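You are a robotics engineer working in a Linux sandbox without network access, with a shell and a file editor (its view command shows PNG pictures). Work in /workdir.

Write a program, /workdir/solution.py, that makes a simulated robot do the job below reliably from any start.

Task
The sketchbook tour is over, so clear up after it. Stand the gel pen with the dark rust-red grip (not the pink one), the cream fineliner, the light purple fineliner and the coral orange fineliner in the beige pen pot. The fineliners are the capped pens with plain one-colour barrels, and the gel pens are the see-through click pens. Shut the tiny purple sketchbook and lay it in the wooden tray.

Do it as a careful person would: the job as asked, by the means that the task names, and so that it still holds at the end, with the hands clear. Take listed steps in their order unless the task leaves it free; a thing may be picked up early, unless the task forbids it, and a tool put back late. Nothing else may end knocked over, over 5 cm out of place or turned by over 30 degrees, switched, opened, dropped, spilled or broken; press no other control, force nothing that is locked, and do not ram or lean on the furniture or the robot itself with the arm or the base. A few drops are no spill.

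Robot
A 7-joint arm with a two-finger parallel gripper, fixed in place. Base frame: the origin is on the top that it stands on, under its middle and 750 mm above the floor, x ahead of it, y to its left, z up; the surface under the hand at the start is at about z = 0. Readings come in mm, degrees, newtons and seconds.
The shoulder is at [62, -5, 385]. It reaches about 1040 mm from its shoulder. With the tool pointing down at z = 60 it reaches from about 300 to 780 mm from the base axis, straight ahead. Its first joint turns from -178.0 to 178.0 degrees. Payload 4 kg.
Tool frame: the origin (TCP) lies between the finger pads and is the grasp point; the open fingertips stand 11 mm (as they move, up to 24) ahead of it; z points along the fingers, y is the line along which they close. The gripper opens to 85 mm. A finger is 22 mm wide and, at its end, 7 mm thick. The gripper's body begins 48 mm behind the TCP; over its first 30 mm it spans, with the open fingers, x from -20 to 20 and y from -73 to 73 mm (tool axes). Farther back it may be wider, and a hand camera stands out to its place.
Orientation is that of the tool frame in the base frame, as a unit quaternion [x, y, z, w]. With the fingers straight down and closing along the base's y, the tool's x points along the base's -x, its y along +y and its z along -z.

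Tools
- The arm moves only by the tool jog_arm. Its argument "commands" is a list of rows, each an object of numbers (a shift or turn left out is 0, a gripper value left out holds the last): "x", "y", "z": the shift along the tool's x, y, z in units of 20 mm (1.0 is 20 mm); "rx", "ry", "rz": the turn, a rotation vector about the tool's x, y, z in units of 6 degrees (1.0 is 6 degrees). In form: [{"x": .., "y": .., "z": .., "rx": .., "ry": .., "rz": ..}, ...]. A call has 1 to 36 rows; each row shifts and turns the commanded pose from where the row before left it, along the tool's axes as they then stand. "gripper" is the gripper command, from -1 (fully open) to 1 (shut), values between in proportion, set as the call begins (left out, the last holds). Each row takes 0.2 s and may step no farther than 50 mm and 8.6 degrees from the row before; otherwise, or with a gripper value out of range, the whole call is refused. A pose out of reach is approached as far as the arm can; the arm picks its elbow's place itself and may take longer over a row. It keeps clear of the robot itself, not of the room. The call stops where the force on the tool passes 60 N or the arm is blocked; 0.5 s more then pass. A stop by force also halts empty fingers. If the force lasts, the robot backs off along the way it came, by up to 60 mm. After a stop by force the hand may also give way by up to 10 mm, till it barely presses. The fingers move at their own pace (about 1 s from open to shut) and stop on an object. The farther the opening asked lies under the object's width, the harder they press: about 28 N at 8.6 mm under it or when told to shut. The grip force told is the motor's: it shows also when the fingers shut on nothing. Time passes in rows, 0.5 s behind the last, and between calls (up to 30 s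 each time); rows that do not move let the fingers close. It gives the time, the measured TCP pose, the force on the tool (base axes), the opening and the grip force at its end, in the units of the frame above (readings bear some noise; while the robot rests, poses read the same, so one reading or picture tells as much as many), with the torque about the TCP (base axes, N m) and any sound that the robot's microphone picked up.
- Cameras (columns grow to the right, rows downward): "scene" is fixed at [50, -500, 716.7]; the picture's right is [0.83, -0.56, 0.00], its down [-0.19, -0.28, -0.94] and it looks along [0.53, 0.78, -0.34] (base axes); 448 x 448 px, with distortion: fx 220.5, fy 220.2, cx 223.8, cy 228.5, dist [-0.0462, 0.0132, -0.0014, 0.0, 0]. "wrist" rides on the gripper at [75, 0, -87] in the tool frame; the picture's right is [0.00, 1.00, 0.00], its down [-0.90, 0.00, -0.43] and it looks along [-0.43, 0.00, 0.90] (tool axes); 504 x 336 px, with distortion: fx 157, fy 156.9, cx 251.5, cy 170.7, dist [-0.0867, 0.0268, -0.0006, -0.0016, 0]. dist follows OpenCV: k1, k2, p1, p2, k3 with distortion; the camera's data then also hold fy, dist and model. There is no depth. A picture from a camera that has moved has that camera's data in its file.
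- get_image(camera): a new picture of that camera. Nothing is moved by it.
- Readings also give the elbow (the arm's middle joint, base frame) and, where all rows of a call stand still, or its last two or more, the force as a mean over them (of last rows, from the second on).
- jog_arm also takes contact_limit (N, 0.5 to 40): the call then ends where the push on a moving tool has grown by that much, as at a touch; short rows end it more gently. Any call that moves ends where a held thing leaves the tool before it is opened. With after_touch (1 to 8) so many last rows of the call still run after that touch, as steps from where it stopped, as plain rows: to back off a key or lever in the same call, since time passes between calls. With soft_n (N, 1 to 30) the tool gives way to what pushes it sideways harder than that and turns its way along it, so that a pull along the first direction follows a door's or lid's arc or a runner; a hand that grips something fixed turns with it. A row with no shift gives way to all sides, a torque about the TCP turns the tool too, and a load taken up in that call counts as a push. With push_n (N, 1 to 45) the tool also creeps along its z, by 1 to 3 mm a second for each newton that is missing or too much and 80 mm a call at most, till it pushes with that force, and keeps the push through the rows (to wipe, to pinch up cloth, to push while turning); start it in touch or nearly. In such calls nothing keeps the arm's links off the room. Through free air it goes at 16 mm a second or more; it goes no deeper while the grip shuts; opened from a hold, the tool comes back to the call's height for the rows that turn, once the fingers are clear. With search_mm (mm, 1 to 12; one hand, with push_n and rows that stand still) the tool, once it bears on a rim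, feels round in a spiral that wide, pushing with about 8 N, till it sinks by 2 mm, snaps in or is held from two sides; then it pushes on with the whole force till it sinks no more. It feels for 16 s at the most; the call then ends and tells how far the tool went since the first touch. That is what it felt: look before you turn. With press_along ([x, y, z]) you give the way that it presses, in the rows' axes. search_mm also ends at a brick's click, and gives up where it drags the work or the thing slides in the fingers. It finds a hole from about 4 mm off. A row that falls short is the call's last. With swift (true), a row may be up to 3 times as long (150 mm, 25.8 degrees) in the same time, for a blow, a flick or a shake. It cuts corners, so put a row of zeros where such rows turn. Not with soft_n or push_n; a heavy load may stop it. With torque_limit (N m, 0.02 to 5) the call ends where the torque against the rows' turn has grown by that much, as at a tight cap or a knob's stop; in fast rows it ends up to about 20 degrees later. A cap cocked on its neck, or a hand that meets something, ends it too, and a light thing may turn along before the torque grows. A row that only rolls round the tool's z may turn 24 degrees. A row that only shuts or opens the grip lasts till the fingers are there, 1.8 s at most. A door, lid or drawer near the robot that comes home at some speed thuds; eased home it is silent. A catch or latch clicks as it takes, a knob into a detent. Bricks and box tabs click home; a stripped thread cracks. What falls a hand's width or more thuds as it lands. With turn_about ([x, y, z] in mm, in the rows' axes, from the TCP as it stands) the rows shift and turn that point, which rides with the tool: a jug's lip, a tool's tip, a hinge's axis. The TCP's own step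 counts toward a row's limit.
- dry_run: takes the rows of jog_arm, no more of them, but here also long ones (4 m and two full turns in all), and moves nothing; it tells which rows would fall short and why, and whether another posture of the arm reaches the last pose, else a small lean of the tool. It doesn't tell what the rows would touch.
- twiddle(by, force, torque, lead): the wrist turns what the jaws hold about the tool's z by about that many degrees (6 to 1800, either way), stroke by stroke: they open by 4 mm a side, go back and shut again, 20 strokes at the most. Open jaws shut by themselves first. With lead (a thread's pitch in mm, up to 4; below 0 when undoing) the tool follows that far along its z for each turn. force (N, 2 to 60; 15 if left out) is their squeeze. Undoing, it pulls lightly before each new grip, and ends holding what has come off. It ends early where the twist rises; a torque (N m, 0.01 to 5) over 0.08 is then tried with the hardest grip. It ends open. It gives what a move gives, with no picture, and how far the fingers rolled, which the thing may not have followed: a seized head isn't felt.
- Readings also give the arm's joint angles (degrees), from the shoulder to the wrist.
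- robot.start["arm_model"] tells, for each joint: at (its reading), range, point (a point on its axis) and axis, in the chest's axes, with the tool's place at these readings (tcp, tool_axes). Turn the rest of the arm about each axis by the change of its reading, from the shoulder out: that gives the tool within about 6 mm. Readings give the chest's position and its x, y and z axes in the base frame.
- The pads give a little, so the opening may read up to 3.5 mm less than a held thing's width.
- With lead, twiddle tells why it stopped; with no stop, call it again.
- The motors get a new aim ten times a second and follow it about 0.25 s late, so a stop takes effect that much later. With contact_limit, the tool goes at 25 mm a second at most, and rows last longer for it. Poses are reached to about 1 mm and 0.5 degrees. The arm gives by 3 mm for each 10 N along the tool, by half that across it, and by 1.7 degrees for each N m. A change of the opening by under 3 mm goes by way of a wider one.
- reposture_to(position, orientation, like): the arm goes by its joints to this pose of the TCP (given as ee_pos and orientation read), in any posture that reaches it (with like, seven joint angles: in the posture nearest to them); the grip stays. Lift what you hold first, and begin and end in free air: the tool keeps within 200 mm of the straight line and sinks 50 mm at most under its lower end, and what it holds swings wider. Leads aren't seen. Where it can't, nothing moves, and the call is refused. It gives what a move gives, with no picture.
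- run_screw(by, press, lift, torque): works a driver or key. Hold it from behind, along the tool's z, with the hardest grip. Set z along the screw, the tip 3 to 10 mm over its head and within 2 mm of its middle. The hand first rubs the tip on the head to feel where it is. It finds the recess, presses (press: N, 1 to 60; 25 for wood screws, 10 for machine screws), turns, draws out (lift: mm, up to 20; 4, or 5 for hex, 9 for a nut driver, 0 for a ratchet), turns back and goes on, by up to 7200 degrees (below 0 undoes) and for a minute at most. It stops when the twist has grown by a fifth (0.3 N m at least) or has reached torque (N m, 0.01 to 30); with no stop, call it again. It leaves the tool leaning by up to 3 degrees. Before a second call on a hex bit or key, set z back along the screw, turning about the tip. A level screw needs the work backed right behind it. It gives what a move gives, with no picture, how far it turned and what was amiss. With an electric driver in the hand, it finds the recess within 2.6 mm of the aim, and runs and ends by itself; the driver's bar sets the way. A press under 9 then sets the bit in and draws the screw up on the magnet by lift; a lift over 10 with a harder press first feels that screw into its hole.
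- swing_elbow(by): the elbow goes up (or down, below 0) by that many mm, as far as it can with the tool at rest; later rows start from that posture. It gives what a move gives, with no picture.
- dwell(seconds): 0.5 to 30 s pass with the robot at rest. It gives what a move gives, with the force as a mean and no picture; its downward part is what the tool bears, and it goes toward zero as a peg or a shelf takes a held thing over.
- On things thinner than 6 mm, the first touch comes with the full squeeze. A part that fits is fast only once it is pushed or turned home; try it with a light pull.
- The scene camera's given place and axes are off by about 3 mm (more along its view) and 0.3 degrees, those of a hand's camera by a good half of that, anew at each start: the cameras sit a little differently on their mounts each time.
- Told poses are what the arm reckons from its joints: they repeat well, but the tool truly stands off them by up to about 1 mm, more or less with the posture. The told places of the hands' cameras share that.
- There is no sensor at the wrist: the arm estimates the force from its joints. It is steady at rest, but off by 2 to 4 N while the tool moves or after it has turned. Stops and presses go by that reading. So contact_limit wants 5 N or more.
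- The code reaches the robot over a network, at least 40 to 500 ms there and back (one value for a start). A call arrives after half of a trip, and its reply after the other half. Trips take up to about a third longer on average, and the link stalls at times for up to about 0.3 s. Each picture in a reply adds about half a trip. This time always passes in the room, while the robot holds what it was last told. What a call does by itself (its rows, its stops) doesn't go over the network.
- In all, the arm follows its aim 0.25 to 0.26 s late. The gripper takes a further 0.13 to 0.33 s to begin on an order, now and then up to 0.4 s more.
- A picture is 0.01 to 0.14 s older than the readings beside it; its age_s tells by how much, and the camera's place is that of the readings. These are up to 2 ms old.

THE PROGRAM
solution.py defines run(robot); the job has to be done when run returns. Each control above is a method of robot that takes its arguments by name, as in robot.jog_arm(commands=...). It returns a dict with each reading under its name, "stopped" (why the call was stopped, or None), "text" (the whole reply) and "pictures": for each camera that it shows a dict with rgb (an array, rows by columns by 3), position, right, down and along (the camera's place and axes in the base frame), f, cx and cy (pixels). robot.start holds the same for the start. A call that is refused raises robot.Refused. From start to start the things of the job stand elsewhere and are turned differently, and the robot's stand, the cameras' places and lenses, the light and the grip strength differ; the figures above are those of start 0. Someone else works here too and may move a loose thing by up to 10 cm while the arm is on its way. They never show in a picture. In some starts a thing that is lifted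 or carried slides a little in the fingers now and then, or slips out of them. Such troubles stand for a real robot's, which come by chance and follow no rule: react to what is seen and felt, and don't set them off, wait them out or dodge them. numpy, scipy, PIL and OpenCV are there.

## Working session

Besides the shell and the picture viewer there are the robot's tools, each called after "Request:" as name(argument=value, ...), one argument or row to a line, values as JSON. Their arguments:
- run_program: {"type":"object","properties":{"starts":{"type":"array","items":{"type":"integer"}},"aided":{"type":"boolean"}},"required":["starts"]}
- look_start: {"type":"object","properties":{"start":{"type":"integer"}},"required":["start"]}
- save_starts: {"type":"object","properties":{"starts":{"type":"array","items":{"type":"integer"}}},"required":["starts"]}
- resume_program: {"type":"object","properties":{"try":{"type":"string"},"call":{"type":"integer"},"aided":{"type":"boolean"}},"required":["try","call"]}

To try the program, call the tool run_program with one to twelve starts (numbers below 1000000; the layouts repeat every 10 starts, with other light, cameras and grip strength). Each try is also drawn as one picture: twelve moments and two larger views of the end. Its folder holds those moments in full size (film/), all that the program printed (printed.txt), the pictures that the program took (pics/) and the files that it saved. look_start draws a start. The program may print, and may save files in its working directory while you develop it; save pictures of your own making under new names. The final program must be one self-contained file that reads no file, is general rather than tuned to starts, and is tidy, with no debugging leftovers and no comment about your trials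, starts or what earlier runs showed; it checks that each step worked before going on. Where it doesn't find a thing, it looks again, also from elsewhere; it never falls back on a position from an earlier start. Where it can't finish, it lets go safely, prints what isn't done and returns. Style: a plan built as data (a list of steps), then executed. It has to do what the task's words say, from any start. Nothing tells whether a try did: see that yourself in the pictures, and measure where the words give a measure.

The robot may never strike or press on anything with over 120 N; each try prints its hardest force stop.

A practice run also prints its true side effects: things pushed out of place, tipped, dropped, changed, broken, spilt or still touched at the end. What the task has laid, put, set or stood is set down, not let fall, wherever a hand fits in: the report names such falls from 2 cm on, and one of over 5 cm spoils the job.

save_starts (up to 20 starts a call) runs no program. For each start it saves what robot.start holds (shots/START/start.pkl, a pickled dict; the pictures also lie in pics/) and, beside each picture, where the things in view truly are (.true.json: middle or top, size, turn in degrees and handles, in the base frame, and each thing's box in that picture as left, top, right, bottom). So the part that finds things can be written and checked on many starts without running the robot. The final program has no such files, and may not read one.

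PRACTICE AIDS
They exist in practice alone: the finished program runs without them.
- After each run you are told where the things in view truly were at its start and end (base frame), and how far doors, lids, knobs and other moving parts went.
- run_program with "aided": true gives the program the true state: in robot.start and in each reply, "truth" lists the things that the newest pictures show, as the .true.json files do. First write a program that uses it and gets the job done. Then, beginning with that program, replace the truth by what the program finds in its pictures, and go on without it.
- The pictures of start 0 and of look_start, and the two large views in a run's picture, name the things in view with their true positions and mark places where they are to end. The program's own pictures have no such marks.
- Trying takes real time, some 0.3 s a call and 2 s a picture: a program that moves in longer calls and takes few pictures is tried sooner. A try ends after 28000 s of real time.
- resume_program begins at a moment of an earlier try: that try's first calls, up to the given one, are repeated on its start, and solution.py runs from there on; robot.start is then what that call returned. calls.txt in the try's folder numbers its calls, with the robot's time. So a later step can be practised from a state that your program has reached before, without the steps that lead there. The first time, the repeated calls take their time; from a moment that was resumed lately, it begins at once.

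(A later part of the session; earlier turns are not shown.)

View /workdir/runs/006_start16/film.png

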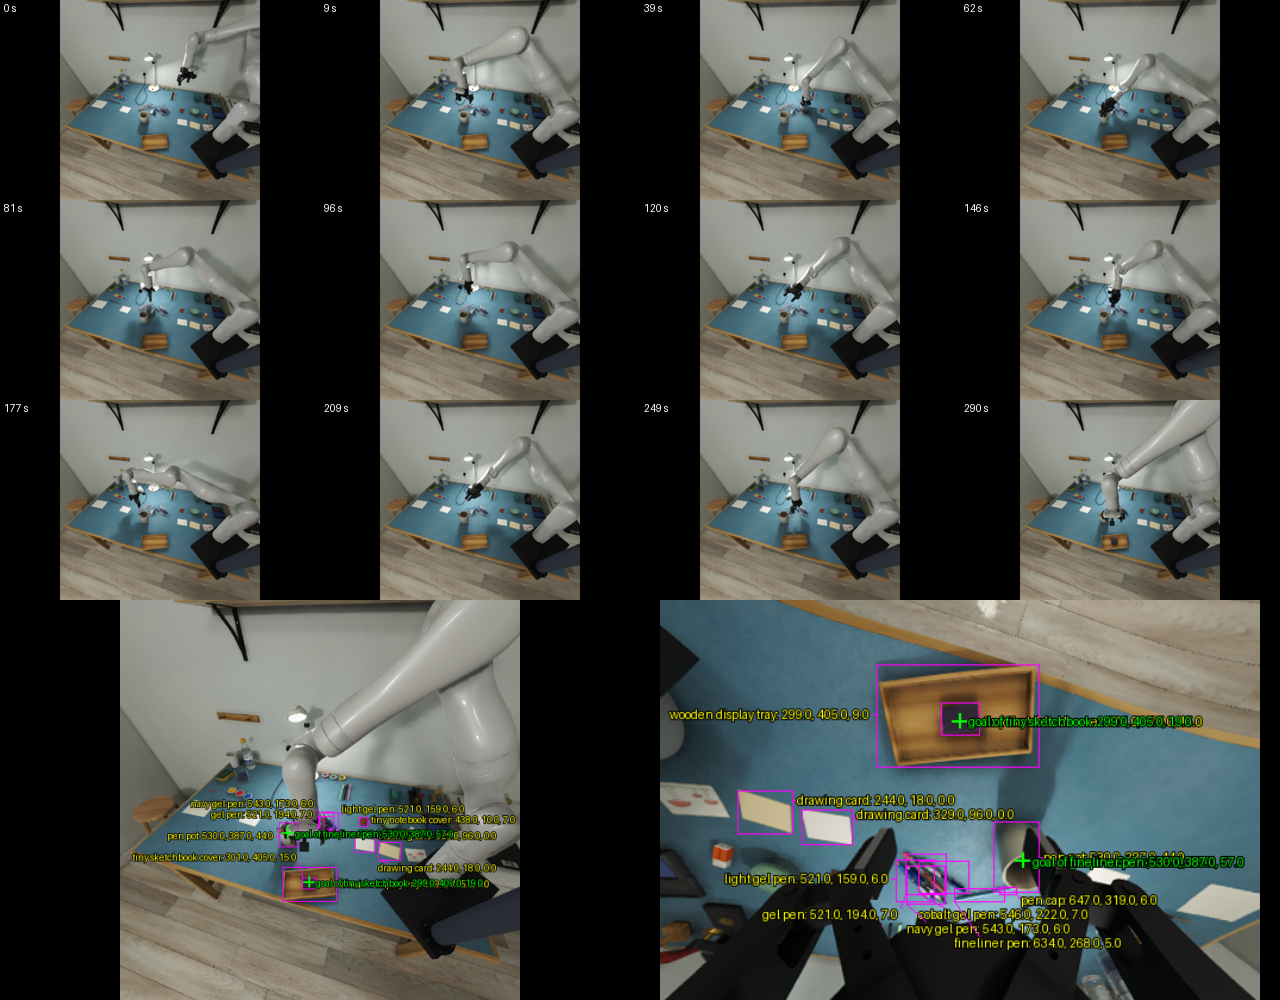

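Request:
run_program(
  starts=[14,17,18,19,21,25,27,28],
  aided=true,
)

```text
start 14: the program ran to its end; ended at 327 s after 179 calls; force stops 0; side effects: none; picture: runs/007_start14/film.png
truly, at the start (base frame, mm): gel pen middle [531.0, 134.0, 6.0], turned -97.0 degrees; pen pot middle [475.0, 511.0, 44.0], turned 99.0 degrees; fineliner pen middle [696.0, 312.0, 5.0], turned -168.0 degrees; fineliner pen middle [674.0, 295.0, 5.0], turned -179.0 degrees; fineliner pen middle [663.0, 332.0, 5.0], turned 0.0 degrees; tiny sketchbook cover middle [560.0, 270.0, 18.0], turned to 115.0 degrees (shut 0.0, open 180.0); tiny sketchbook middle [579.0, 290.0, 3.0], turned -134.0 degrees; wooden display tray middle [251.0, 254.0, 9.0], turned 99.0 degrees
truly, at the end (base frame, mm): gel pen middle [475.0, 517.0, 58.0], turned 22.0 degrees; pen pot middle [475.0, 511.0, 44.0], turned 99.0 degrees; fineliner pen middle [460.0, 520.0, 70.0], turned -9.0 degrees; fineliner pen middle [479.0, 533.0, 73.0], turned 14.0 degrees; fineliner pen middle [450.0, 515.0, 75.0], turned 16.0 degrees; tiny sketchbook cover middle [244.0, 301.0, 15.0], turned to 0.1 degrees (shut 0.0, open 180.0); wooden display tray middle [251.0, 254.0, 9.0], turned 99.0 degrees; drawing card middle [329.0, 96.0, 0.0], turned -131.0 degrees; gel pen middle [521.0, 194.0, 7.0], turned 93.0 degrees; cobalt gel pen middle [546.0, 222.0, 7.0], turned 106.0 degrees; light gel pen middle [521.0, 159.0, 6.0], turned -91.0 degrees; drawing card middle [244.0, 18.0, 0.0], turned -142.0 degrees; navy gel pen middle [543.0, 173.0, 6.0], turned -89.0 degrees; tiny notebook cover middle [438.0, 10.0, 7.0], turned to -0.0 degrees (shut 0.0, open 180.0); fineliner pen middle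 [634.0, 268.0, 5.0], turned 165.0 degrees; tin lid middle [354.0, -85.0, 26.0], turned -125.0 degrees
truly, parts that move: tiny sketchbook cover turns from 0 (shut) to 180 (open) degrees: 115 at the start, -0 to 115 on the way, 0.1 at the end; fourteenth tiny sketchbook leaf turns from 0 (shut) to 180 (open) degrees: -0 at the start, -0 to -0 on the way, -0 at the end; tiny notebook cover turns from 0 (shut) to 180 (open) degrees: -0 at the start, -0 to -0 on the way, -0 at the end; tiny sketchbook charm turns from -70 (shut) to 70 (open) degrees: 0 at the start, -70 to 0.2 on the way, -0 at the end; navy pen button slides from 0 (shut) to 6 (open) mm: -0 at the start, -0 to -0 on the way, -0 at the end; sky pen button slides from 0 (shut) to 6 (open) mm: -0 at the start, -0 to -0 on the way, -0 at the end; rust pen button slides from 0 (shut) to 6 (open) mm: -0 at the start, -0 to -0 on the way, -0 at the end; cobalt pen button slides from 0 (shut) to 6 (open) mm: -0 at the start, -0 to -0 on the way, -0 at the end
standing rust-red gel pen 0.893639326095581
standing cream fineliner 1.0
standing light purple fineliner 0.9987733364105225
standing coral fineliner 0.9895195960998535
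shut -0.09999999999999432 Sighting(score=np.float64(0.9477189779281616), centre=array([581.8, 292.6,   0. ]), azimuth=np.float64(225.33397739736174), cover=0.0)
down [0.4 1.1 2.1]
laid Sighting(score=np.float64(0.893621563911438), centre=array([241.3, 302.1,   8. ]), azimuth=np.float64(8.887868040765738), cover=0.0)
All done.

start 17: the program ran to its end; ended at 296 s after 172 calls; force stops 0; side effects: none; picture: runs/007_start17/film.png
truly, at the start (base frame, mm): gel pen middle [531.0, 134.0, 6.0], turned -97.0 degrees; pen pot middle [563.0, 550.0, 44.0], turned -150.0 degrees; fineliner pen middle [696.0, 312.0, 5.0], turned -168.0 degrees; fineliner pen middle [674.0, 295.0, 5.0], turned -179.0 degrees; fineliner pen middle [663.0, 332.0, 5.0], turned 0.0 degrees; tiny sketchbook cover middle [560.0, 270.0, 18.0], turned to 115.0 degrees (shut 0.0, open 180.0); wooden display tray middle [216.0, 287.0, 9.0], turned -73.0 degrees; tin lid middle [354.0, -85.0, 26.0], turned -125.0 degrees; tiny notebook cover middle [438.0, 10.0, 7.0], turned to -0.0 degrees (shut 0.0, open 180.0); round tin middle [354.0, -85.0, 14.0], turned -125.0 degrees; stapler lever middle [492.0, -266.0, 35.0], turned to -9.0 degrees (shut -9.0, open 0.0); eraser middle [262.0, -148.0, 6.0], turned -65.0 degrees; fineliner pen middle [659.0, -65.0, 5.0], turned 47.0 degrees; stapler middle [495.0, -269.0, 17.0], turned -135.0 degrees; drawing card middle [329.0, 96.0, 0.0], turned -131.0 degrees; fineliner pen middle [669.0, -43.0, 5.0], turned 46.0 degrees
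truly, at the end (base frame, mm): gel pen middle [564.0, 557.0, 58.0], turned -35.0 degrees; pen pot middle [563.0, 550.0, 44.0], turned -150.0 degrees; fineliner pen middle [552.0, 561.0, 69.0], turned -69.0 degrees; fineliner pen middle [573.0, 569.0, 73.0], turned -1.0 degrees; fineliner pen middle [542.0, 561.0, 74.0], turned 6.0 degrees; tiny sketchbook cover middle [208.0, 310.0, 17.0], turned to 0.5 degrees (shut 0.0, open 180.0); tiny sketchbook middle [208.0, 311.0, 11.0], turned 17.0 degrees; wooden display tray middle [216.0, 287.0, 9.0], turned -73.0 degrees; drawing card middle [329.0, 96.0, 0.0], turned -131.0 degrees; gel pen middle [521.0, 194.0, 7.0], turned 93.0 degrees; cobalt gel pen middle [546.0, 222.0, 7.0], turned 106.0 degrees; light gel pen middle [521.0, 158.0, 6.0], turned -92.0 degrees; drawing card middle [244.0, 18.0, 0.0], turned -142.0 degrees; navy gel pen middle [543.0, 173.0, 6.0], turned -89.0 degrees; tiny notebook cover middle [438.0, 10.0, 7.0], turned to -0.0 degrees (shut 0.0, open 180.0); fineliner pen middle [634.0, 268.0, 5.0], turned 166.0 degrees
truly, parts that move: tiny sketchbook cover turns from 0 (shut) to 180 (open) degrees: 115 at the start, -0 to 115 on the way, 0.5 at the end; tiny notebook cover turns from 0 (shut) to 180 (open) degrees: -0 at the start, -0 to -0 on the way, -0 at the end; stapler lever turns from -9 (shut) to 0 (open) degrees: -9 at the start, -9 to -9 on the way, -9 at the end; fourteenth tiny sketchbook leaf turns from 0 (shut) to 180 (open) degrees: -0 at the start, -0 to -0 on the way, -0 at the end; lamp arm turns from 0 (shut) to 50 (open) degrees: -0 at the start, -0 to -0 on the way, -0 at the end; tiny sketchbook charm turns from -70 (shut) to 70 (open) degrees: 0 at the start, -70 to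 0.4 on the way, -58.8 at the end; navy pen button slides from 0 (shut) to 6 (open) mm: -0 at the start, -0 to -0 on the way, -0 at the end; sky pen button slides from 0 (shut) to 6 (open) mm: -0 at the start, -0 to -0 on the way, -0 at the end
standing rust-red gel pen 0.8731157779693604
standing cream fineliner 0.9983091354370117
standing light purple fineliner 0.98828125
standing coral fineliner 1.0
shut 3.552713678800501e-15 Sighting(score=np.float64(0.9528205990791321), centre=array([579.6, 291.8,   0. ]), azimuth=np.float64(45.9516067316569), cover=0.0)
down [0.8 0.5 2.1]
laid Sighting(score=np.float64(0.9447060823440552), centre=array([204.9, 309.7,   8. ]), azimuth=np.float64(18.204121743374955), cover=0.0)
All done.

start 18: the program ran to its end; ended at 725 s after 438 calls; force stops 0; side effects: none; picture: runs/007_start18/film.png
truly, at the start (base frame, mm): gel pen middle [531.0, 134.0, 6.0], turned -97.0 degrees; pen pot middle [679.0, 716.0, 44.0], turned -161.0 degrees; fineliner pen middle [696.0, 312.0, 5.0], turned -168.0 degrees; fineliner pen middle [674.0, 295.0, 5.0], turned -179.0 degrees; fineliner pen middle [663.0, 332.0, 5.0], turned 0.0 degrees; tiny sketchbook cover middle [560.0, 270.0, 18.0], turned to 115.0 degrees (shut 0.0, open 180.0); wooden display tray middle [357.0, 315.0, 9.0], turned -136.0 degrees; gel pen middle [521.0, 194.0, 7.0], turned 93.0 degrees; light gel pen middle [521.0, 158.0, 6.0], turned -92.0 degrees; navy gel pen middle [543.0, 173.0, 6.0], turned -89.0 degrees; cobalt gel pen middle [546.0, 222.0, 7.0], turned 106.0 degrees; lamp arm middle [875.0, 142.0, 428.0], turned to -0.0 degrees (shut 0.0, open 50.0); fourteenth tiny sketchbook leaf middle [578.0, 289.0, 9.0], turned to -0.0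 degrees (shut 0.0, open 180.0); fineliner pen middle [635.0, 268.0, 5.0], turned 165.0 degrees; pen cap middle [664.0, 274.0, 6.0], turned 0.0 degrees; tiny notebook cover middle [438.0, 10.0, 7.0], turned to -0.0 degrees (shut 0.0, open 180.0)
truly, at the end (base frame, mm): gel pen middle [685.0, 719.0, 59.0], turned -11.0 degrees; pen pot middle [679.0, 716.0, 44.0], turned -161.0 degrees; fineliner pen middle [682.0, 737.0, 73.0], turned -14.0 degrees; fineliner pen middle [701.0, 725.0, 74.0], turned -33.0 degrees; fineliner pen middle [672.0, 740.0, 75.0], turned -29.0 degrees; tiny sketchbook cover middle [586.0, 292.0, 19.0], turned to 0.0 degrees (shut 0.0, open 180.0); tiny sketchbook middle [580.0, 290.0, 19.0], turned -148.0 degrees; wooden display tray middle [357.0, 315.0, 9.0], turned -136.0 degrees; paper tape roll middle [793.0, -109.0, 8.0], turned -135.0 degrees; pen cap middle [708.0, -83.0, 6.0], turned 46.0 degrees; pen cap middle [717.0, -63.0, 6.0], turned 44.0 degrees; pen cap middle [699.0, -103.0, 6.0], turned 47.0 degrees; paper tape roll middle [827.0, -61.0, 8.0], turned -135.0 degrees; fineliner pen middle [659.0, -65.0, 5.0], turned 47.0 degrees; fineliner pen middle [669.0, -43.0, 5.0], turned 46.0 degrees; fineliner pen middle [679.0, -22.0, 5.0], turned 44.0 degrees
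truly, parts that move: tiny sketchbook cover turns from 0 (shut) to 180 (open) degrees: 115 at the start, -0.1 to 115 on the way, 0 at the end; lamp arm turns from 0 (shut) to 50 (open) degrees: -0 at the start, -0 to -0 on the way, -0 at the end; fourteenth tiny sketchbook leaf turns from 0 (shut) to 180 (open) degrees: -0 at the start, -0 to -0 on the way, -0 at the end; tiny notebook cover turns from 0 (shut) to 180 (open) degrees: -0 at the start, -0 to -0 on the way, -0 at the end; tiny sketchbook charm turns from -70 (shut) to 70 (open) degrees: 0 at the start, -70.5 to 0.2 on the way, -70 at the end; navy pen button slides from 0 (shut) to 6 (open) mm: -0 at the start, -0 to -0 on the way, -0 at the end; sky pen button slides from 0 (shut) to 6 (open) mm: -0 at the start, -0 to -0 on the way, -0 at the end; rust pen button slides from 0 (shut) to 6 (open) mm: -0 at the start, -0 to -0 on the way, -0 at the end
standing rust-red gel pen 0.9025899171829224
standing cream fineliner 1.0
standing light purple fineliner 0.9997836947441101
standing coral fineliner 0.9939819574356079
shut 0.10000000000000142 Sighting(score=np.float64(0.9584645628929138), centre=array([581.7, 292.3,   0. ]), azimuth=np.float64(44.93408569573441), cover=0.0)
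Setback in 'lay the sketchbook in the tray': the wooden tray does not stay where it was seen
Setback in 'lay the sketchbook in the tray': the fingers shut to 58 mm, which is not the tiny sketchbook
Setback in 'lay the sketchbook in the tray': the fingers shut to 10 mm, which is not the tiny sketchbook
Setback in 'lay the sketchbook in the tray': a move was stopped (the arm was blocked (hand on something outside); the commanded pose is now the measured one)
Setback in 'lay the sketchbook in the tray': a move was stopped (the arm was blocked (forearm on something outside); the commanded pose is now the measured one)
Not done: lay the sketchbook in the tray

start 19: the program ran to its end; ended at 667 s after 407 calls; force stops 0; side effects: none; picture: runs/007_start19/film.png
truly, at the start (base frame, mm): gel pen middle [531.0, 134.0, 6.0], turned -97.0 degrees; pen pot middle [330.0, 414.0, 44.0], turned -157.0 degrees; fineliner pen middle [696.0, 312.0, 5.0], turned -168.0 degrees; fineliner pen middle [674.0, 295.0, 5.0], turned -179.0 degrees; fineliner pen middle [663.0, 332.0, 5.0], turned 0.0 degrees; tiny sketchbook cover middle [560.0, 270.0, 18.0], turned to 115.0 degrees (shut 0.0, open 180.0); tiny sketchbook middle [579.0, 289.0, 3.0], turned -134.0 degrees; wooden display tray middle [161.0, 288.0, 9.0], turned -165.0 degrees; light gel pen middle [521.0, 158.0, 6.0], turned -92.0 degrees; navy gel pen middle [543.0, 173.0, 6.0], turned -89.0 degrees; gel pen middle [521.0, 193.0, 7.0], turned 93.0 degrees; cobalt gel pen middle [546.0, 222.0, 7.0], turned 106.0 degrees; tiny notebook cover middle [438.0, 10.0, 7.0], turned to -0.0 degrees (shut 0.0, open 180.0); fourteenth tiny sketchbook leaf middle [578.0, 289.0, 9.0], turned to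 -0.0 degrees (shut 0.0, open 180.0); fineliner pen middle [635.0, 268.0, 5.0], turned 165.0 degrees; pen cap middle [664.0, 274.0, 6.0], turned 0.0 degrees
truly, at the end (base frame, mm): gel pen middle [336.0, 412.0, 58.0], turned -124.0 degrees; pen pot middle [330.0, 414.0, 44.0], turned -157.0 degrees; fineliner pen middle [348.0, 422.0, 71.0], turned -168.0 degrees; fineliner pen middle [349.0, 399.0, 74.0], turned -155.0 degrees; fineliner pen middle [349.0, 433.0, 76.0], turned -38.0 degrees; tiny sketchbook cover middle [523.0, 295.0, 10.0], turned to 0.6 degrees (shut 0.0, open 180.0); wooden display tray middle [161.0, 288.0, 9.0], turned -165.0 degrees; rust pen button middle [376.0, 406.0, 114.0], slid to -0.0 (shut 0.0, open 6.0); gel pen middle [521.0, 193.0, 7.0], turned 93.0 degrees; cobalt gel pen middle [546.0, 222.0, 7.0], turned 106.0 degrees; light gel pen middle [521.0, 159.0, 6.0], turned -91.0 degrees; navy gel pen middle [543.0, 173.0, 6.0], turned -89.0 degrees; fineliner pen middle [633.0, 267.0, 5.0], turned 167.0 degrees; pen cap middle [645.0, 319.0, 6.0], turned 167.0 degrees; drawing card middle [329.0, 95.0, 0.0], turned -131.0 degrees; tiny notebook cover middle [438.0, 10.0, 7.0], turned to -0.0 degrees (shut 0.0, open 180.0)
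truly, parts that move: tiny sketchbook cover turns from 0 (shut) to 180 (open) degrees: 115 at the start, -0 to 115 on the way, 0.6 at the end; tiny notebook cover turns from 0 (shut) to 180 (open) degrees: -0 at the start, -0 to -0 on the way, -0 at the end; fourteenth tiny sketchbook leaf turns from 0 (shut) to 180 (open) degrees: -0 at the start, -0 to -0 on the way, 0 at the end; tiny sketchbook charm turns from -70 (shut) to 70 (open) degrees: 0 at the start, -70 to 0.4 on the way, -0 at the end; sky pen button slides from 0 (shut) to 6 (open) mm: -0 at the start, -0 to -0 on the way, -0 at the end; rust pen button slides from 0 (shut) to 6 (open) mm: -0 at the start, -0 to -0 on the way, -0 at the end; navy pen button slides from 0 (shut) to 6 (open) mm: -0 at the start, -0 to -0 on the way, -0 at the end; cobalt pen button slides from 0 (shut) to 6 (open) mm: -0 at the start, -0 to -0 on the way, -0 at the end
standing rust-red gel pen 0.7078997492790222
standing cream fineliner 0.8803947567939758
Setback in 'stand the light purple fineliner in the pot': a move was refused (it found no way there; nothing moved)
Setback in 'stand the light purple fineliner in the pot': a move was refused (it found no way there; nothing moved)
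Setback in 'stand the light purple fineliner in the pot': a move was refused (it found no way there; nothing moved)
Setback in 'stand the light purple fineliner in the pot': a move was refused (it found no way there; nothing moved)
standing light purple fineliner 0.9929699897766113
standing coral fineliner 0.9998571276664734
shut 0.09999999999999787 Sighting(score=np.float64(0.9542253017425537), centre=array([580.5, 292. ,   0. ]), azimuth=np.float64(225.2757257526541), cover=0.0)
Setback in 'lay the sketchbook in the tray': the wooden tray does not stay where it was seen
Setback in 'lay the sketchbook in the tray': the wooden tray does not stay where it was seen
Setback in 'lay the sketchbook in the tray': the tiny sketchbook does not stay where it was seen
Setback in 'lay the sketchbook in the tray': the wooden tray does not stay where it was seen
Setback in 'lay the sketchbook in the tray': the tiny sketchbook does not stay where it was seen
Not done: lay the sketchbook in the tray

start 21: the program ran to its end; ended at 292 s after 168 calls; force stops 0; side effects: none; picture: runs/007_start21/film.png
truly, at the start (base frame, mm): gel pen middle [531.0, 134.0, 6.0], turned -97.0 degrees; pen pot middle [584.0, 598.0, 44.0], turned -86.0 degrees; fineliner pen middle [696.0, 312.0, 5.0], turned -168.0 degrees; fineliner pen middle [674.0, 295.0, 5.0], turned -179.0 degrees; fineliner pen middle [663.0, 332.0, 5.0], turned 0.0 degrees; tiny sketchbook cover middle [560.0, 270.0, 18.0], turned to 115.0 degrees (shut 0.0, open 180.0); wooden display tray middle [295.0, 268.0, 9.0], turned -97.0 degrees; lamp arm middle [875.0, 142.0, 428.0], turned to -0.0 degrees (shut 0.0, open 50.0); fineliner pen middle [659.0, -65.0, 5.0], turned 47.0 degrees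; fineliner pen middle [669.0, -43.0, 5.0], turned 46.0 degrees; tiny notebook cover middle [438.0, 10.0, 7.0], turned to -0.0 degrees (shut 0.0, open 180.0); fineliner pen middle [679.0, -22.0, 5.0], turned 44.0 degrees; tin lid middle [354.0, -85.0, 26.0], turned -125.0 degrees; light gel pen middle [521.0, 158.0, 6.0], turned -92.0 degrees; stapler lever middle [492.0, -266.0, 35.0], turned to -9.0 degrees (shut -9.0, open 0.0); round tin middle [354.0, -85.0, 14.0], turned -125.0 degrees
truly, at the end (base frame, mm): gel pen middle [587.0, 606.0, 58.0], turned -24.0 degrees; pen pot middle [584.0, 598.0, 44.0], turned -86.0 degrees; fineliner pen middle [574.0, 611.0, 69.0], turned -80.0 degrees; fineliner pen middle [596.0, 619.0, 73.0], turned -6.0 degrees; fineliner pen middle [565.0, 611.0, 73.0], turned -10.0 degrees; tiny sketchbook cover middle [295.0, 268.0, 14.0], turned to 0.0 degrees (shut 0.0, open 180.0); wooden display tray middle [294.0, 268.0, 9.0], turned -97.0 degrees; drawing card middle [329.0, 96.0, 0.0], turned -131.0 degrees; gel pen middle [521.0, 194.0, 7.0], turned 93.0 degrees; light gel pen middle [521.0, 159.0, 6.0], turned -92.0 degrees; cobalt gel pen middle [546.0, 222.0, 7.0], turned 106.0 degrees; navy gel pen middle [543.0, 173.0, 6.0], turned -89.0 degrees; tiny notebook cover middle [438.0, 10.0, 7.0], turned to -0.0 degrees (shut 0.0, open 180.0); drawing card middle [244.0, 18.0, 0.0], turned -142.0 degrees; fineliner pen middle [635.0, 268.0, 5.0], turned 165.0 degrees; tin lid middle [354.0, -85.0, 26.0], turned -125.0 degrees
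truly, parts that move: tiny sketchbook cover turns from 0 (shut) to 180 (open) degrees: 115 at the start, -0 to 115 on the way, 0 at the end; lamp arm turns from 0 (shut) to 50 (open) degrees: -0 at the start, -0 to -0 on the way, -0 at the end; tiny notebook cover turns from 0 (shut) to 180 (open) degrees: -0 at the start, -0 to -0 on the way, -0 at the end; stapler lever turns from -9 (shut) to 0 (open) degrees: -9 at the start, -9 to -9 on the way, -9 at the end; fourteenth tiny sketchbook leaf turns from 0 (shut) to 180 (open) degrees: -0 at the start, -0 to -0 on the way, -0 at the end; coral pen button slides from 0 (shut) to 6 (open) mm: -0 at the start, -0 to -0 on the way, -0 at the end; tiny sketchbook charm turns from -70 (shut) to 70 (open) degrees: 0 at the start, -70 to 0.4 on the way, -0 at the end; sky pen button slides from 0 (shut) to 6 (open) mm: -0 at the start, -0 to -0 on the way, -0 at the end
standing rust-red gel pen 0.9294891357421875
standing cream fineliner 0.998728334903717
standing light purple fineliner 0.9863168001174927
standing coral fineliner 1.0
shut 0.40000000000000213 Sighting(score=np.float64(0.9509845972061157), centre=array([582.7, 291.7,   0. ]), azimuth=np.float64(45.35084496429138), cover=0.0)
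down [ 0.4 -0.1 -1.2]
laid Sighting(score=np.float64(0.8866031765937805), centre=array([294.4, 268.7,   8. ]), azimuth=np.float64(172.07044898956943), cover=0.0)
All done.

start 25: the program ran to its end; ended at 574 s after 334 calls; force stops 0; side effects: none; picture: runs/007_start25/film.png
truly, at the start (base frame, mm): gel pen middle [630.0, 280.0, 6.0], turned 38.0 degrees; pen pot middle [402.0, 5.0, 44.0], turned 176.0 degrees; fineliner pen middle [387.0, 272.0, 5.0], turned -33.0 degrees; fineliner pen middle [415.0, 268.0, 5.0], turned -44.0 degrees; fineliner pen middle [397.0, 234.0, 5.0], turned 135.0 degrees; tiny sketchbook cover middle [513.0, 205.0, 18.0], turned to 115.0 degrees (shut 0.0, open 180.0); tiny sketchbook middle [486.0, 205.0, 3.0], turned 1.0 degrees; wooden display tray middle [823.0, -76.0, 9.0], turned -29.0 degrees; lamp arm middle [381.0, 518.0, 428.0], turned to -0.0 degrees (shut 0.0, open 50.0); fourteenth tiny sketchbook leaf middle [486.0, 205.0, 9.0], turned to -0.0 degrees (shut 0.0, open 180.0); fineliner pen middle [462.0, 259.0, 5.0], turned -60.0 degrees; pen cap middle [437.0, 276.0, 6.0], turned 135.0 degrees; pen cap middle [416.0, 233.0, 6.0], turned -60.0 degrees; cobalt gel pen middle [557.0, 229.0, 7.0], turned -119.0 degrees; navy gel pen middle [594.0, 261.0, 6.0], turned 46.0 degrees; pen cap middle [375.0, 228.0, 6.0], turned -44.0 degrees
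truly, at the end (base frame, mm): gel pen middle [402.0, -2.0, 58.0], turned 164.0 degrees; pen pot middle [402.0, 5.0, 44.0], turned 176.0 degrees; fineliner pen middle [416.0, -4.0, 69.0], turned 123.0 degrees; fineliner pen middle [397.0, -18.0, 74.0], turned -166.0 degrees; fineliner pen middle [427.0, -3.0, 75.0], turned -168.0 degrees; tiny sketchbook cover middle [490.0, 200.0, 10.0], turned to 1.6 degrees (shut 0.0, open 180.0); wooden display tray middle [823.0, -76.0, 9.0], turned -29.0 degrees; fineliner pen middle [462.0, 259.0, 5.0], turned -60.0 degrees; cobalt gel pen middle [557.0, 229.0, 7.0], turned -119.0 degrees; pen cap middle [416.0, 233.0, 6.0], turned -60.0 degrees; gel pen middle [595.0, 232.0, 7.0], turned -132.0 degrees; navy gel pen middle [594.0, 261.0, 6.0], turned 46.0 degrees; light gel pen middle [619.0, 257.0, 6.0], turned 43.0 degrees; coral pen button middle [646.0, 187.0, 5.0], slid to -0.0 (shut 0.0, open 6.0); rust pen button middle [417.0, -39.0, 114.0], slid to -0.0 (shut 0.0, open 6.0); watercolour card middle [200.0, 170.0, 0.0], turned -5.0 degrees
truly, parts that move: tiny sketchbook cover turns from 0 (shut) to 180 (open) degrees: 115 at the start, -0 to 115 on the way, 1.6 at the end; lamp arm turns from 0 (shut) to 50 (open) degrees: -0 at the start, -0 to -0 on the way, -0 at the end; fourteenth tiny sketchbook leaf turns from 0 (shut) to 180 (open) degrees: -0 at the start, -0 to -0 on the way, -0 at the end; cobalt pen button slides from 0 (shut) to 6 (open) mm: -0 at the start, -0 to -0 on the way, -0 at the end; coral pen button slides from 0 (shut) to 6 (open) mm: -0 at the start, -0 to -0 on the way, -0 at the end; tiny notebook cover turns from 0 (shut) to 180 (open) degrees: -0 at the start, -0 to -0 on the way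, -0 at the end; tiny sketchbook charm turns from -70 (shut) to 70 (open) degrees: 0 at the start, -70 to 6 on the way, -0 at the end; navy pen button slides from 0 (shut) to 6 (open) mm: -0 at the start, -0 to -0 on the way, -0 at the end
standing rust-red gel pen 0.9518580436706543
standing cream fineliner 1.0
standing light purple fineliner 1.0
standing coral fineliner 0.9987029433250427
shut 0.5999999999999979 Sighting(score=np.float64(0.9614023566246033), centre=array([484.5, 205.2,   0. ]), azimuth=np.float64(0.4272726374368365), cover=0.0)
Setback in 'lay the sketchbook in the tray': the wooden tray does not stay where it was seen
Setback in 'lay the sketchbook in the tray': the wooden tray does not stay where it was seen
Setback in 'lay the sketchbook in the tray': the wooden tray does not stay where it was seen
Setback in 'lay the sketchbook in the tray': the wooden tray does not stay where it was seen
Setback in 'lay the sketchbook in the tray': the wooden tray does not stay where it was seen
Not done: lay the sketchbook in the tray

start 27: the program ran to its end; ended at 309 s after 174 calls; force stops 0; side effects: none; picture: runs/007_start27/film.png
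truly, at the start (base frame, mm): gel pen middle [531.0, 134.0, 6.0], turned -97.0 degrees; pen pot middle [563.0, 550.0, 44.0], turned -150.0 degrees; fineliner pen middle [696.0, 312.0, 5.0], turned -168.0 degrees; fineliner pen middle [674.0, 295.0, 5.0], turned -179.0 degrees; fineliner pen middle [663.0, 332.0, 5.0], turned 0.0 degrees; tiny sketchbook cover middle [560.0, 270.0, 18.0], turned to 115.0 degrees (shut 0.0, open 180.0); wooden display tray middle [216.0, 287.0, 9.0], turned -73.0 degrees
truly, at the end (base frame, mm): gel pen middle [561.0, 560.0, 58.0], turned 17.0 degrees; pen pot middle [563.0, 550.0, 44.0], turned -150.0 degrees; fineliner pen middle [570.0, 556.0, 72.0], turned -7.0 degrees; fineliner pen middle [581.0, 561.0, 70.0], turned 6.0 degrees; fineliner pen middle [546.0, 556.0, 77.0], turned 3.0 degrees; tiny sketchbook cover middle [207.0, 312.0, 14.0], turned to 0.0 degrees (shut 0.0, open 180.0); tiny sketchbook middle [206.0, 312.0, 8.0], turned 17.0 degrees; wooden display tray middle [216.0, 287.0, 9.0], turned -73.0 degrees; drawing card middle [329.0, 96.0, 0.0], turned -131.0 degrees; gel pen middle [521.0, 194.0, 7.0], turned 93.0 degrees; cobalt gel pen middle [546.0, 222.0, 7.0], turned 106.0 degrees; light gel pen middle [521.0, 158.0, 6.0], turned -92.0 degrees; drawing card middle [244.0, 18.0, 0.0], turned -142.0 degrees; navy gel pen middle [543.0, 173.0, 6.0], turned -89.0 degrees; tiny notebook cover middle [438.0, 10.0, 7.0], turned to -0.0 degrees (shut 0.0, open 180.0); fineliner pen middle [634.0, 268.0, 5.0], turned 166.0 degrees
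truly, parts that move: tiny sketchbook cover turns from 0 (shut) to 180 (open) degrees: 115 at the start, -0 to 115 on the way, 0 at the end; fourteenth tiny sketchbook leaf turns from 0 (shut) to 180 (open) degrees: -0 at the start, -0 to -0 on the way, -0 at the end; tiny notebook cover turns from 0 (shut) to 180 (open) degrees: -0 at the start, -0 to -0 on the way, -0 at the end; tiny sketchbook charm turns from -70 (shut) to 70 (open) degrees: 0 at the start, -70 to 1.8 on the way, -0 at the end; navy pen button slides from 0 (shut) to 6 (open) mm: -0 at the start, -0 to -0 on the way, -0 at the end; sky pen button slides from 0 (shut) to 6 (open) mm: -0 at the start, -0 to -0 on the way, -0 at the end; rust pen button slides from 0 (shut) to 6 (open) mm: -0 at the start, -0 to -0 on the way, -0 at the end; cobalt pen button slides from 0 (shut) to 6 (open) mm: -0 at the start, -0 to -0 on the way, -0 at the end
standing rust-red gel pen 0.9565698504447937
standing cream fineliner 0.9965003728866577
standing light purple fineliner 0.9330546855926514
standing coral fineliner 1.0
shut -0.29999999999999716 Sighting(score=np.float64(0.9451995491981506), centre=array([579.3, 291.5,   0. ]), azimuth=np.float64(225.2507005816227), cover=0.0)
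down [ 0.1  0.6 -1.2]
laid Sighting(score=np.float64(0.9217344522476196), centre=array([204.4, 312.5,   8. ]), azimuth=np.float64(197.12558982755536), cover=0.0)
All done.

start 28: the program ran to its end; ended at 441 s after 253 calls; force stops 0; side effects: none; picture: runs/007_start28/film.png
truly, at the start (base frame, mm): gel pen middle [531.0, 134.0, 6.0], turned -97.0 degrees; pen pot middle [679.0, 716.0, 44.0], turned -161.0 degrees; fineliner pen middle [696.0, 312.0, 5.0], turned -168.0 degrees; fineliner pen middle [674.0, 295.0, 5.0], turned -179.0 degrees; fineliner pen middle [663.0, 332.0, 5.0], turned 0.0 degrees; tiny sketchbook cover middle [560.0, 270.0, 18.0], turned to 115.0 degrees (shut 0.0, open 180.0); wooden display tray middle [357.0, 315.0, 9.0], turned -136.0 degrees
truly, at the end (base frame, mm): gel pen middle [683.0, 721.0, 58.0], turned -63.0 degrees; pen pot middle [679.0, 716.0, 44.0], turned -161.0 degrees; fineliner pen middle [698.0, 730.0, 74.0], turned -55.0 degrees; fineliner pen middle [666.0, 737.0, 75.0], turned 6.0 degrees; tiny sketchbook cover middle [355.0, 315.0, 15.0], turned to 0.1 degrees (shut 0.0, open 180.0); wooden display tray middle [357.0, 315.0, 9.0], turned -136.0 degrees; drawing card middle [329.0, 95.0, 0.0], turned -131.0 degrees; gel pen middle [521.0, 193.0, 7.0], turned 93.0 degrees; cobalt gel pen middle [546.0, 222.0, 7.0], turned 106.0 degrees; light gel pen middle [521.0, 159.0, 6.0], turned -91.0 degrees; navy gel pen middle [543.0, 173.0, 6.0], turned -89.0 degrees; tiny notebook cover middle [438.0, 10.0, 7.0], turned to -0.0 degrees (shut 0.0, open 180.0); drawing card middle [244.0, 18.0, 0.0], turned -142.0 degrees; fineliner pen middle [634.0, 268.0, 5.0], turned 165.0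 degrees; pen cap middle [647.0, 319.0, 6.0], turned 165.0 degrees; tin lid middle [354.0, -85.0, 26.0], turned -125.0 degrees
truly, parts that move: tiny sketchbook cover turns from 0 (shut) to 180 (open) degrees: 115 at the start, -0 to 115 on the way, 0.1 at the end; fourteenth tiny sketchbook leaf turns from 0 (shut) to 180 (open) degrees: -0 at the start, -0 to -0 on the way, -0 at the end; tiny notebook cover turns from 0 (shut) to 180 (open) degrees: -0 at the start, -0 to -0 on the way, -0 at the end; tiny sketchbook charm turns from -70 (shut) to 70 (open) degrees: 0 at the start, -70 to 0.2 on the way, -0 at the end; navy pen button slides from 0 (shut) to 6 (open) mm: -0 at the start, -0 to -0 on the way, -0 at the end; sky pen button slides from 0 (shut) to 6 (open) mm: -0 at the start, -0 to -0 on the way, -0 at the end; rust pen button slides from 0 (shut) to 6 (open) mm: -0 at the start, -0 to -0 on the way, -0 at the end; cobalt pen button slides from 0 (shut) to 6 (open) mm: -0 at the start, -0 to -0 on the way, -0 at the end
standing rust-red gel pen 0.8433828353881836
standing cream fineliner 0.9998709559440613
standing light purple fineliner 0.999884843826294
standing coral fineliner 1.0
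shut 0.3000000000000007 Sighting(score=np.float64(0.9546345472335815), centre=array([579.6, 291.7,   0. ]), azimuth=np.float64(225.75395083507829), cover=0.0)
Setback in 'lay the sketchbook in the tray': a move was stopped (the held thing left the tool; the commanded pose is now the measured one)
down [ 0.8  0.1 -1.2]
laid Sighting(score=np.float64(0.911255419254303), centre=array([353.7, 317.8,   8. ]), azimuth=np.float64(223.15446715459944), cover=0.0)
All done.
```

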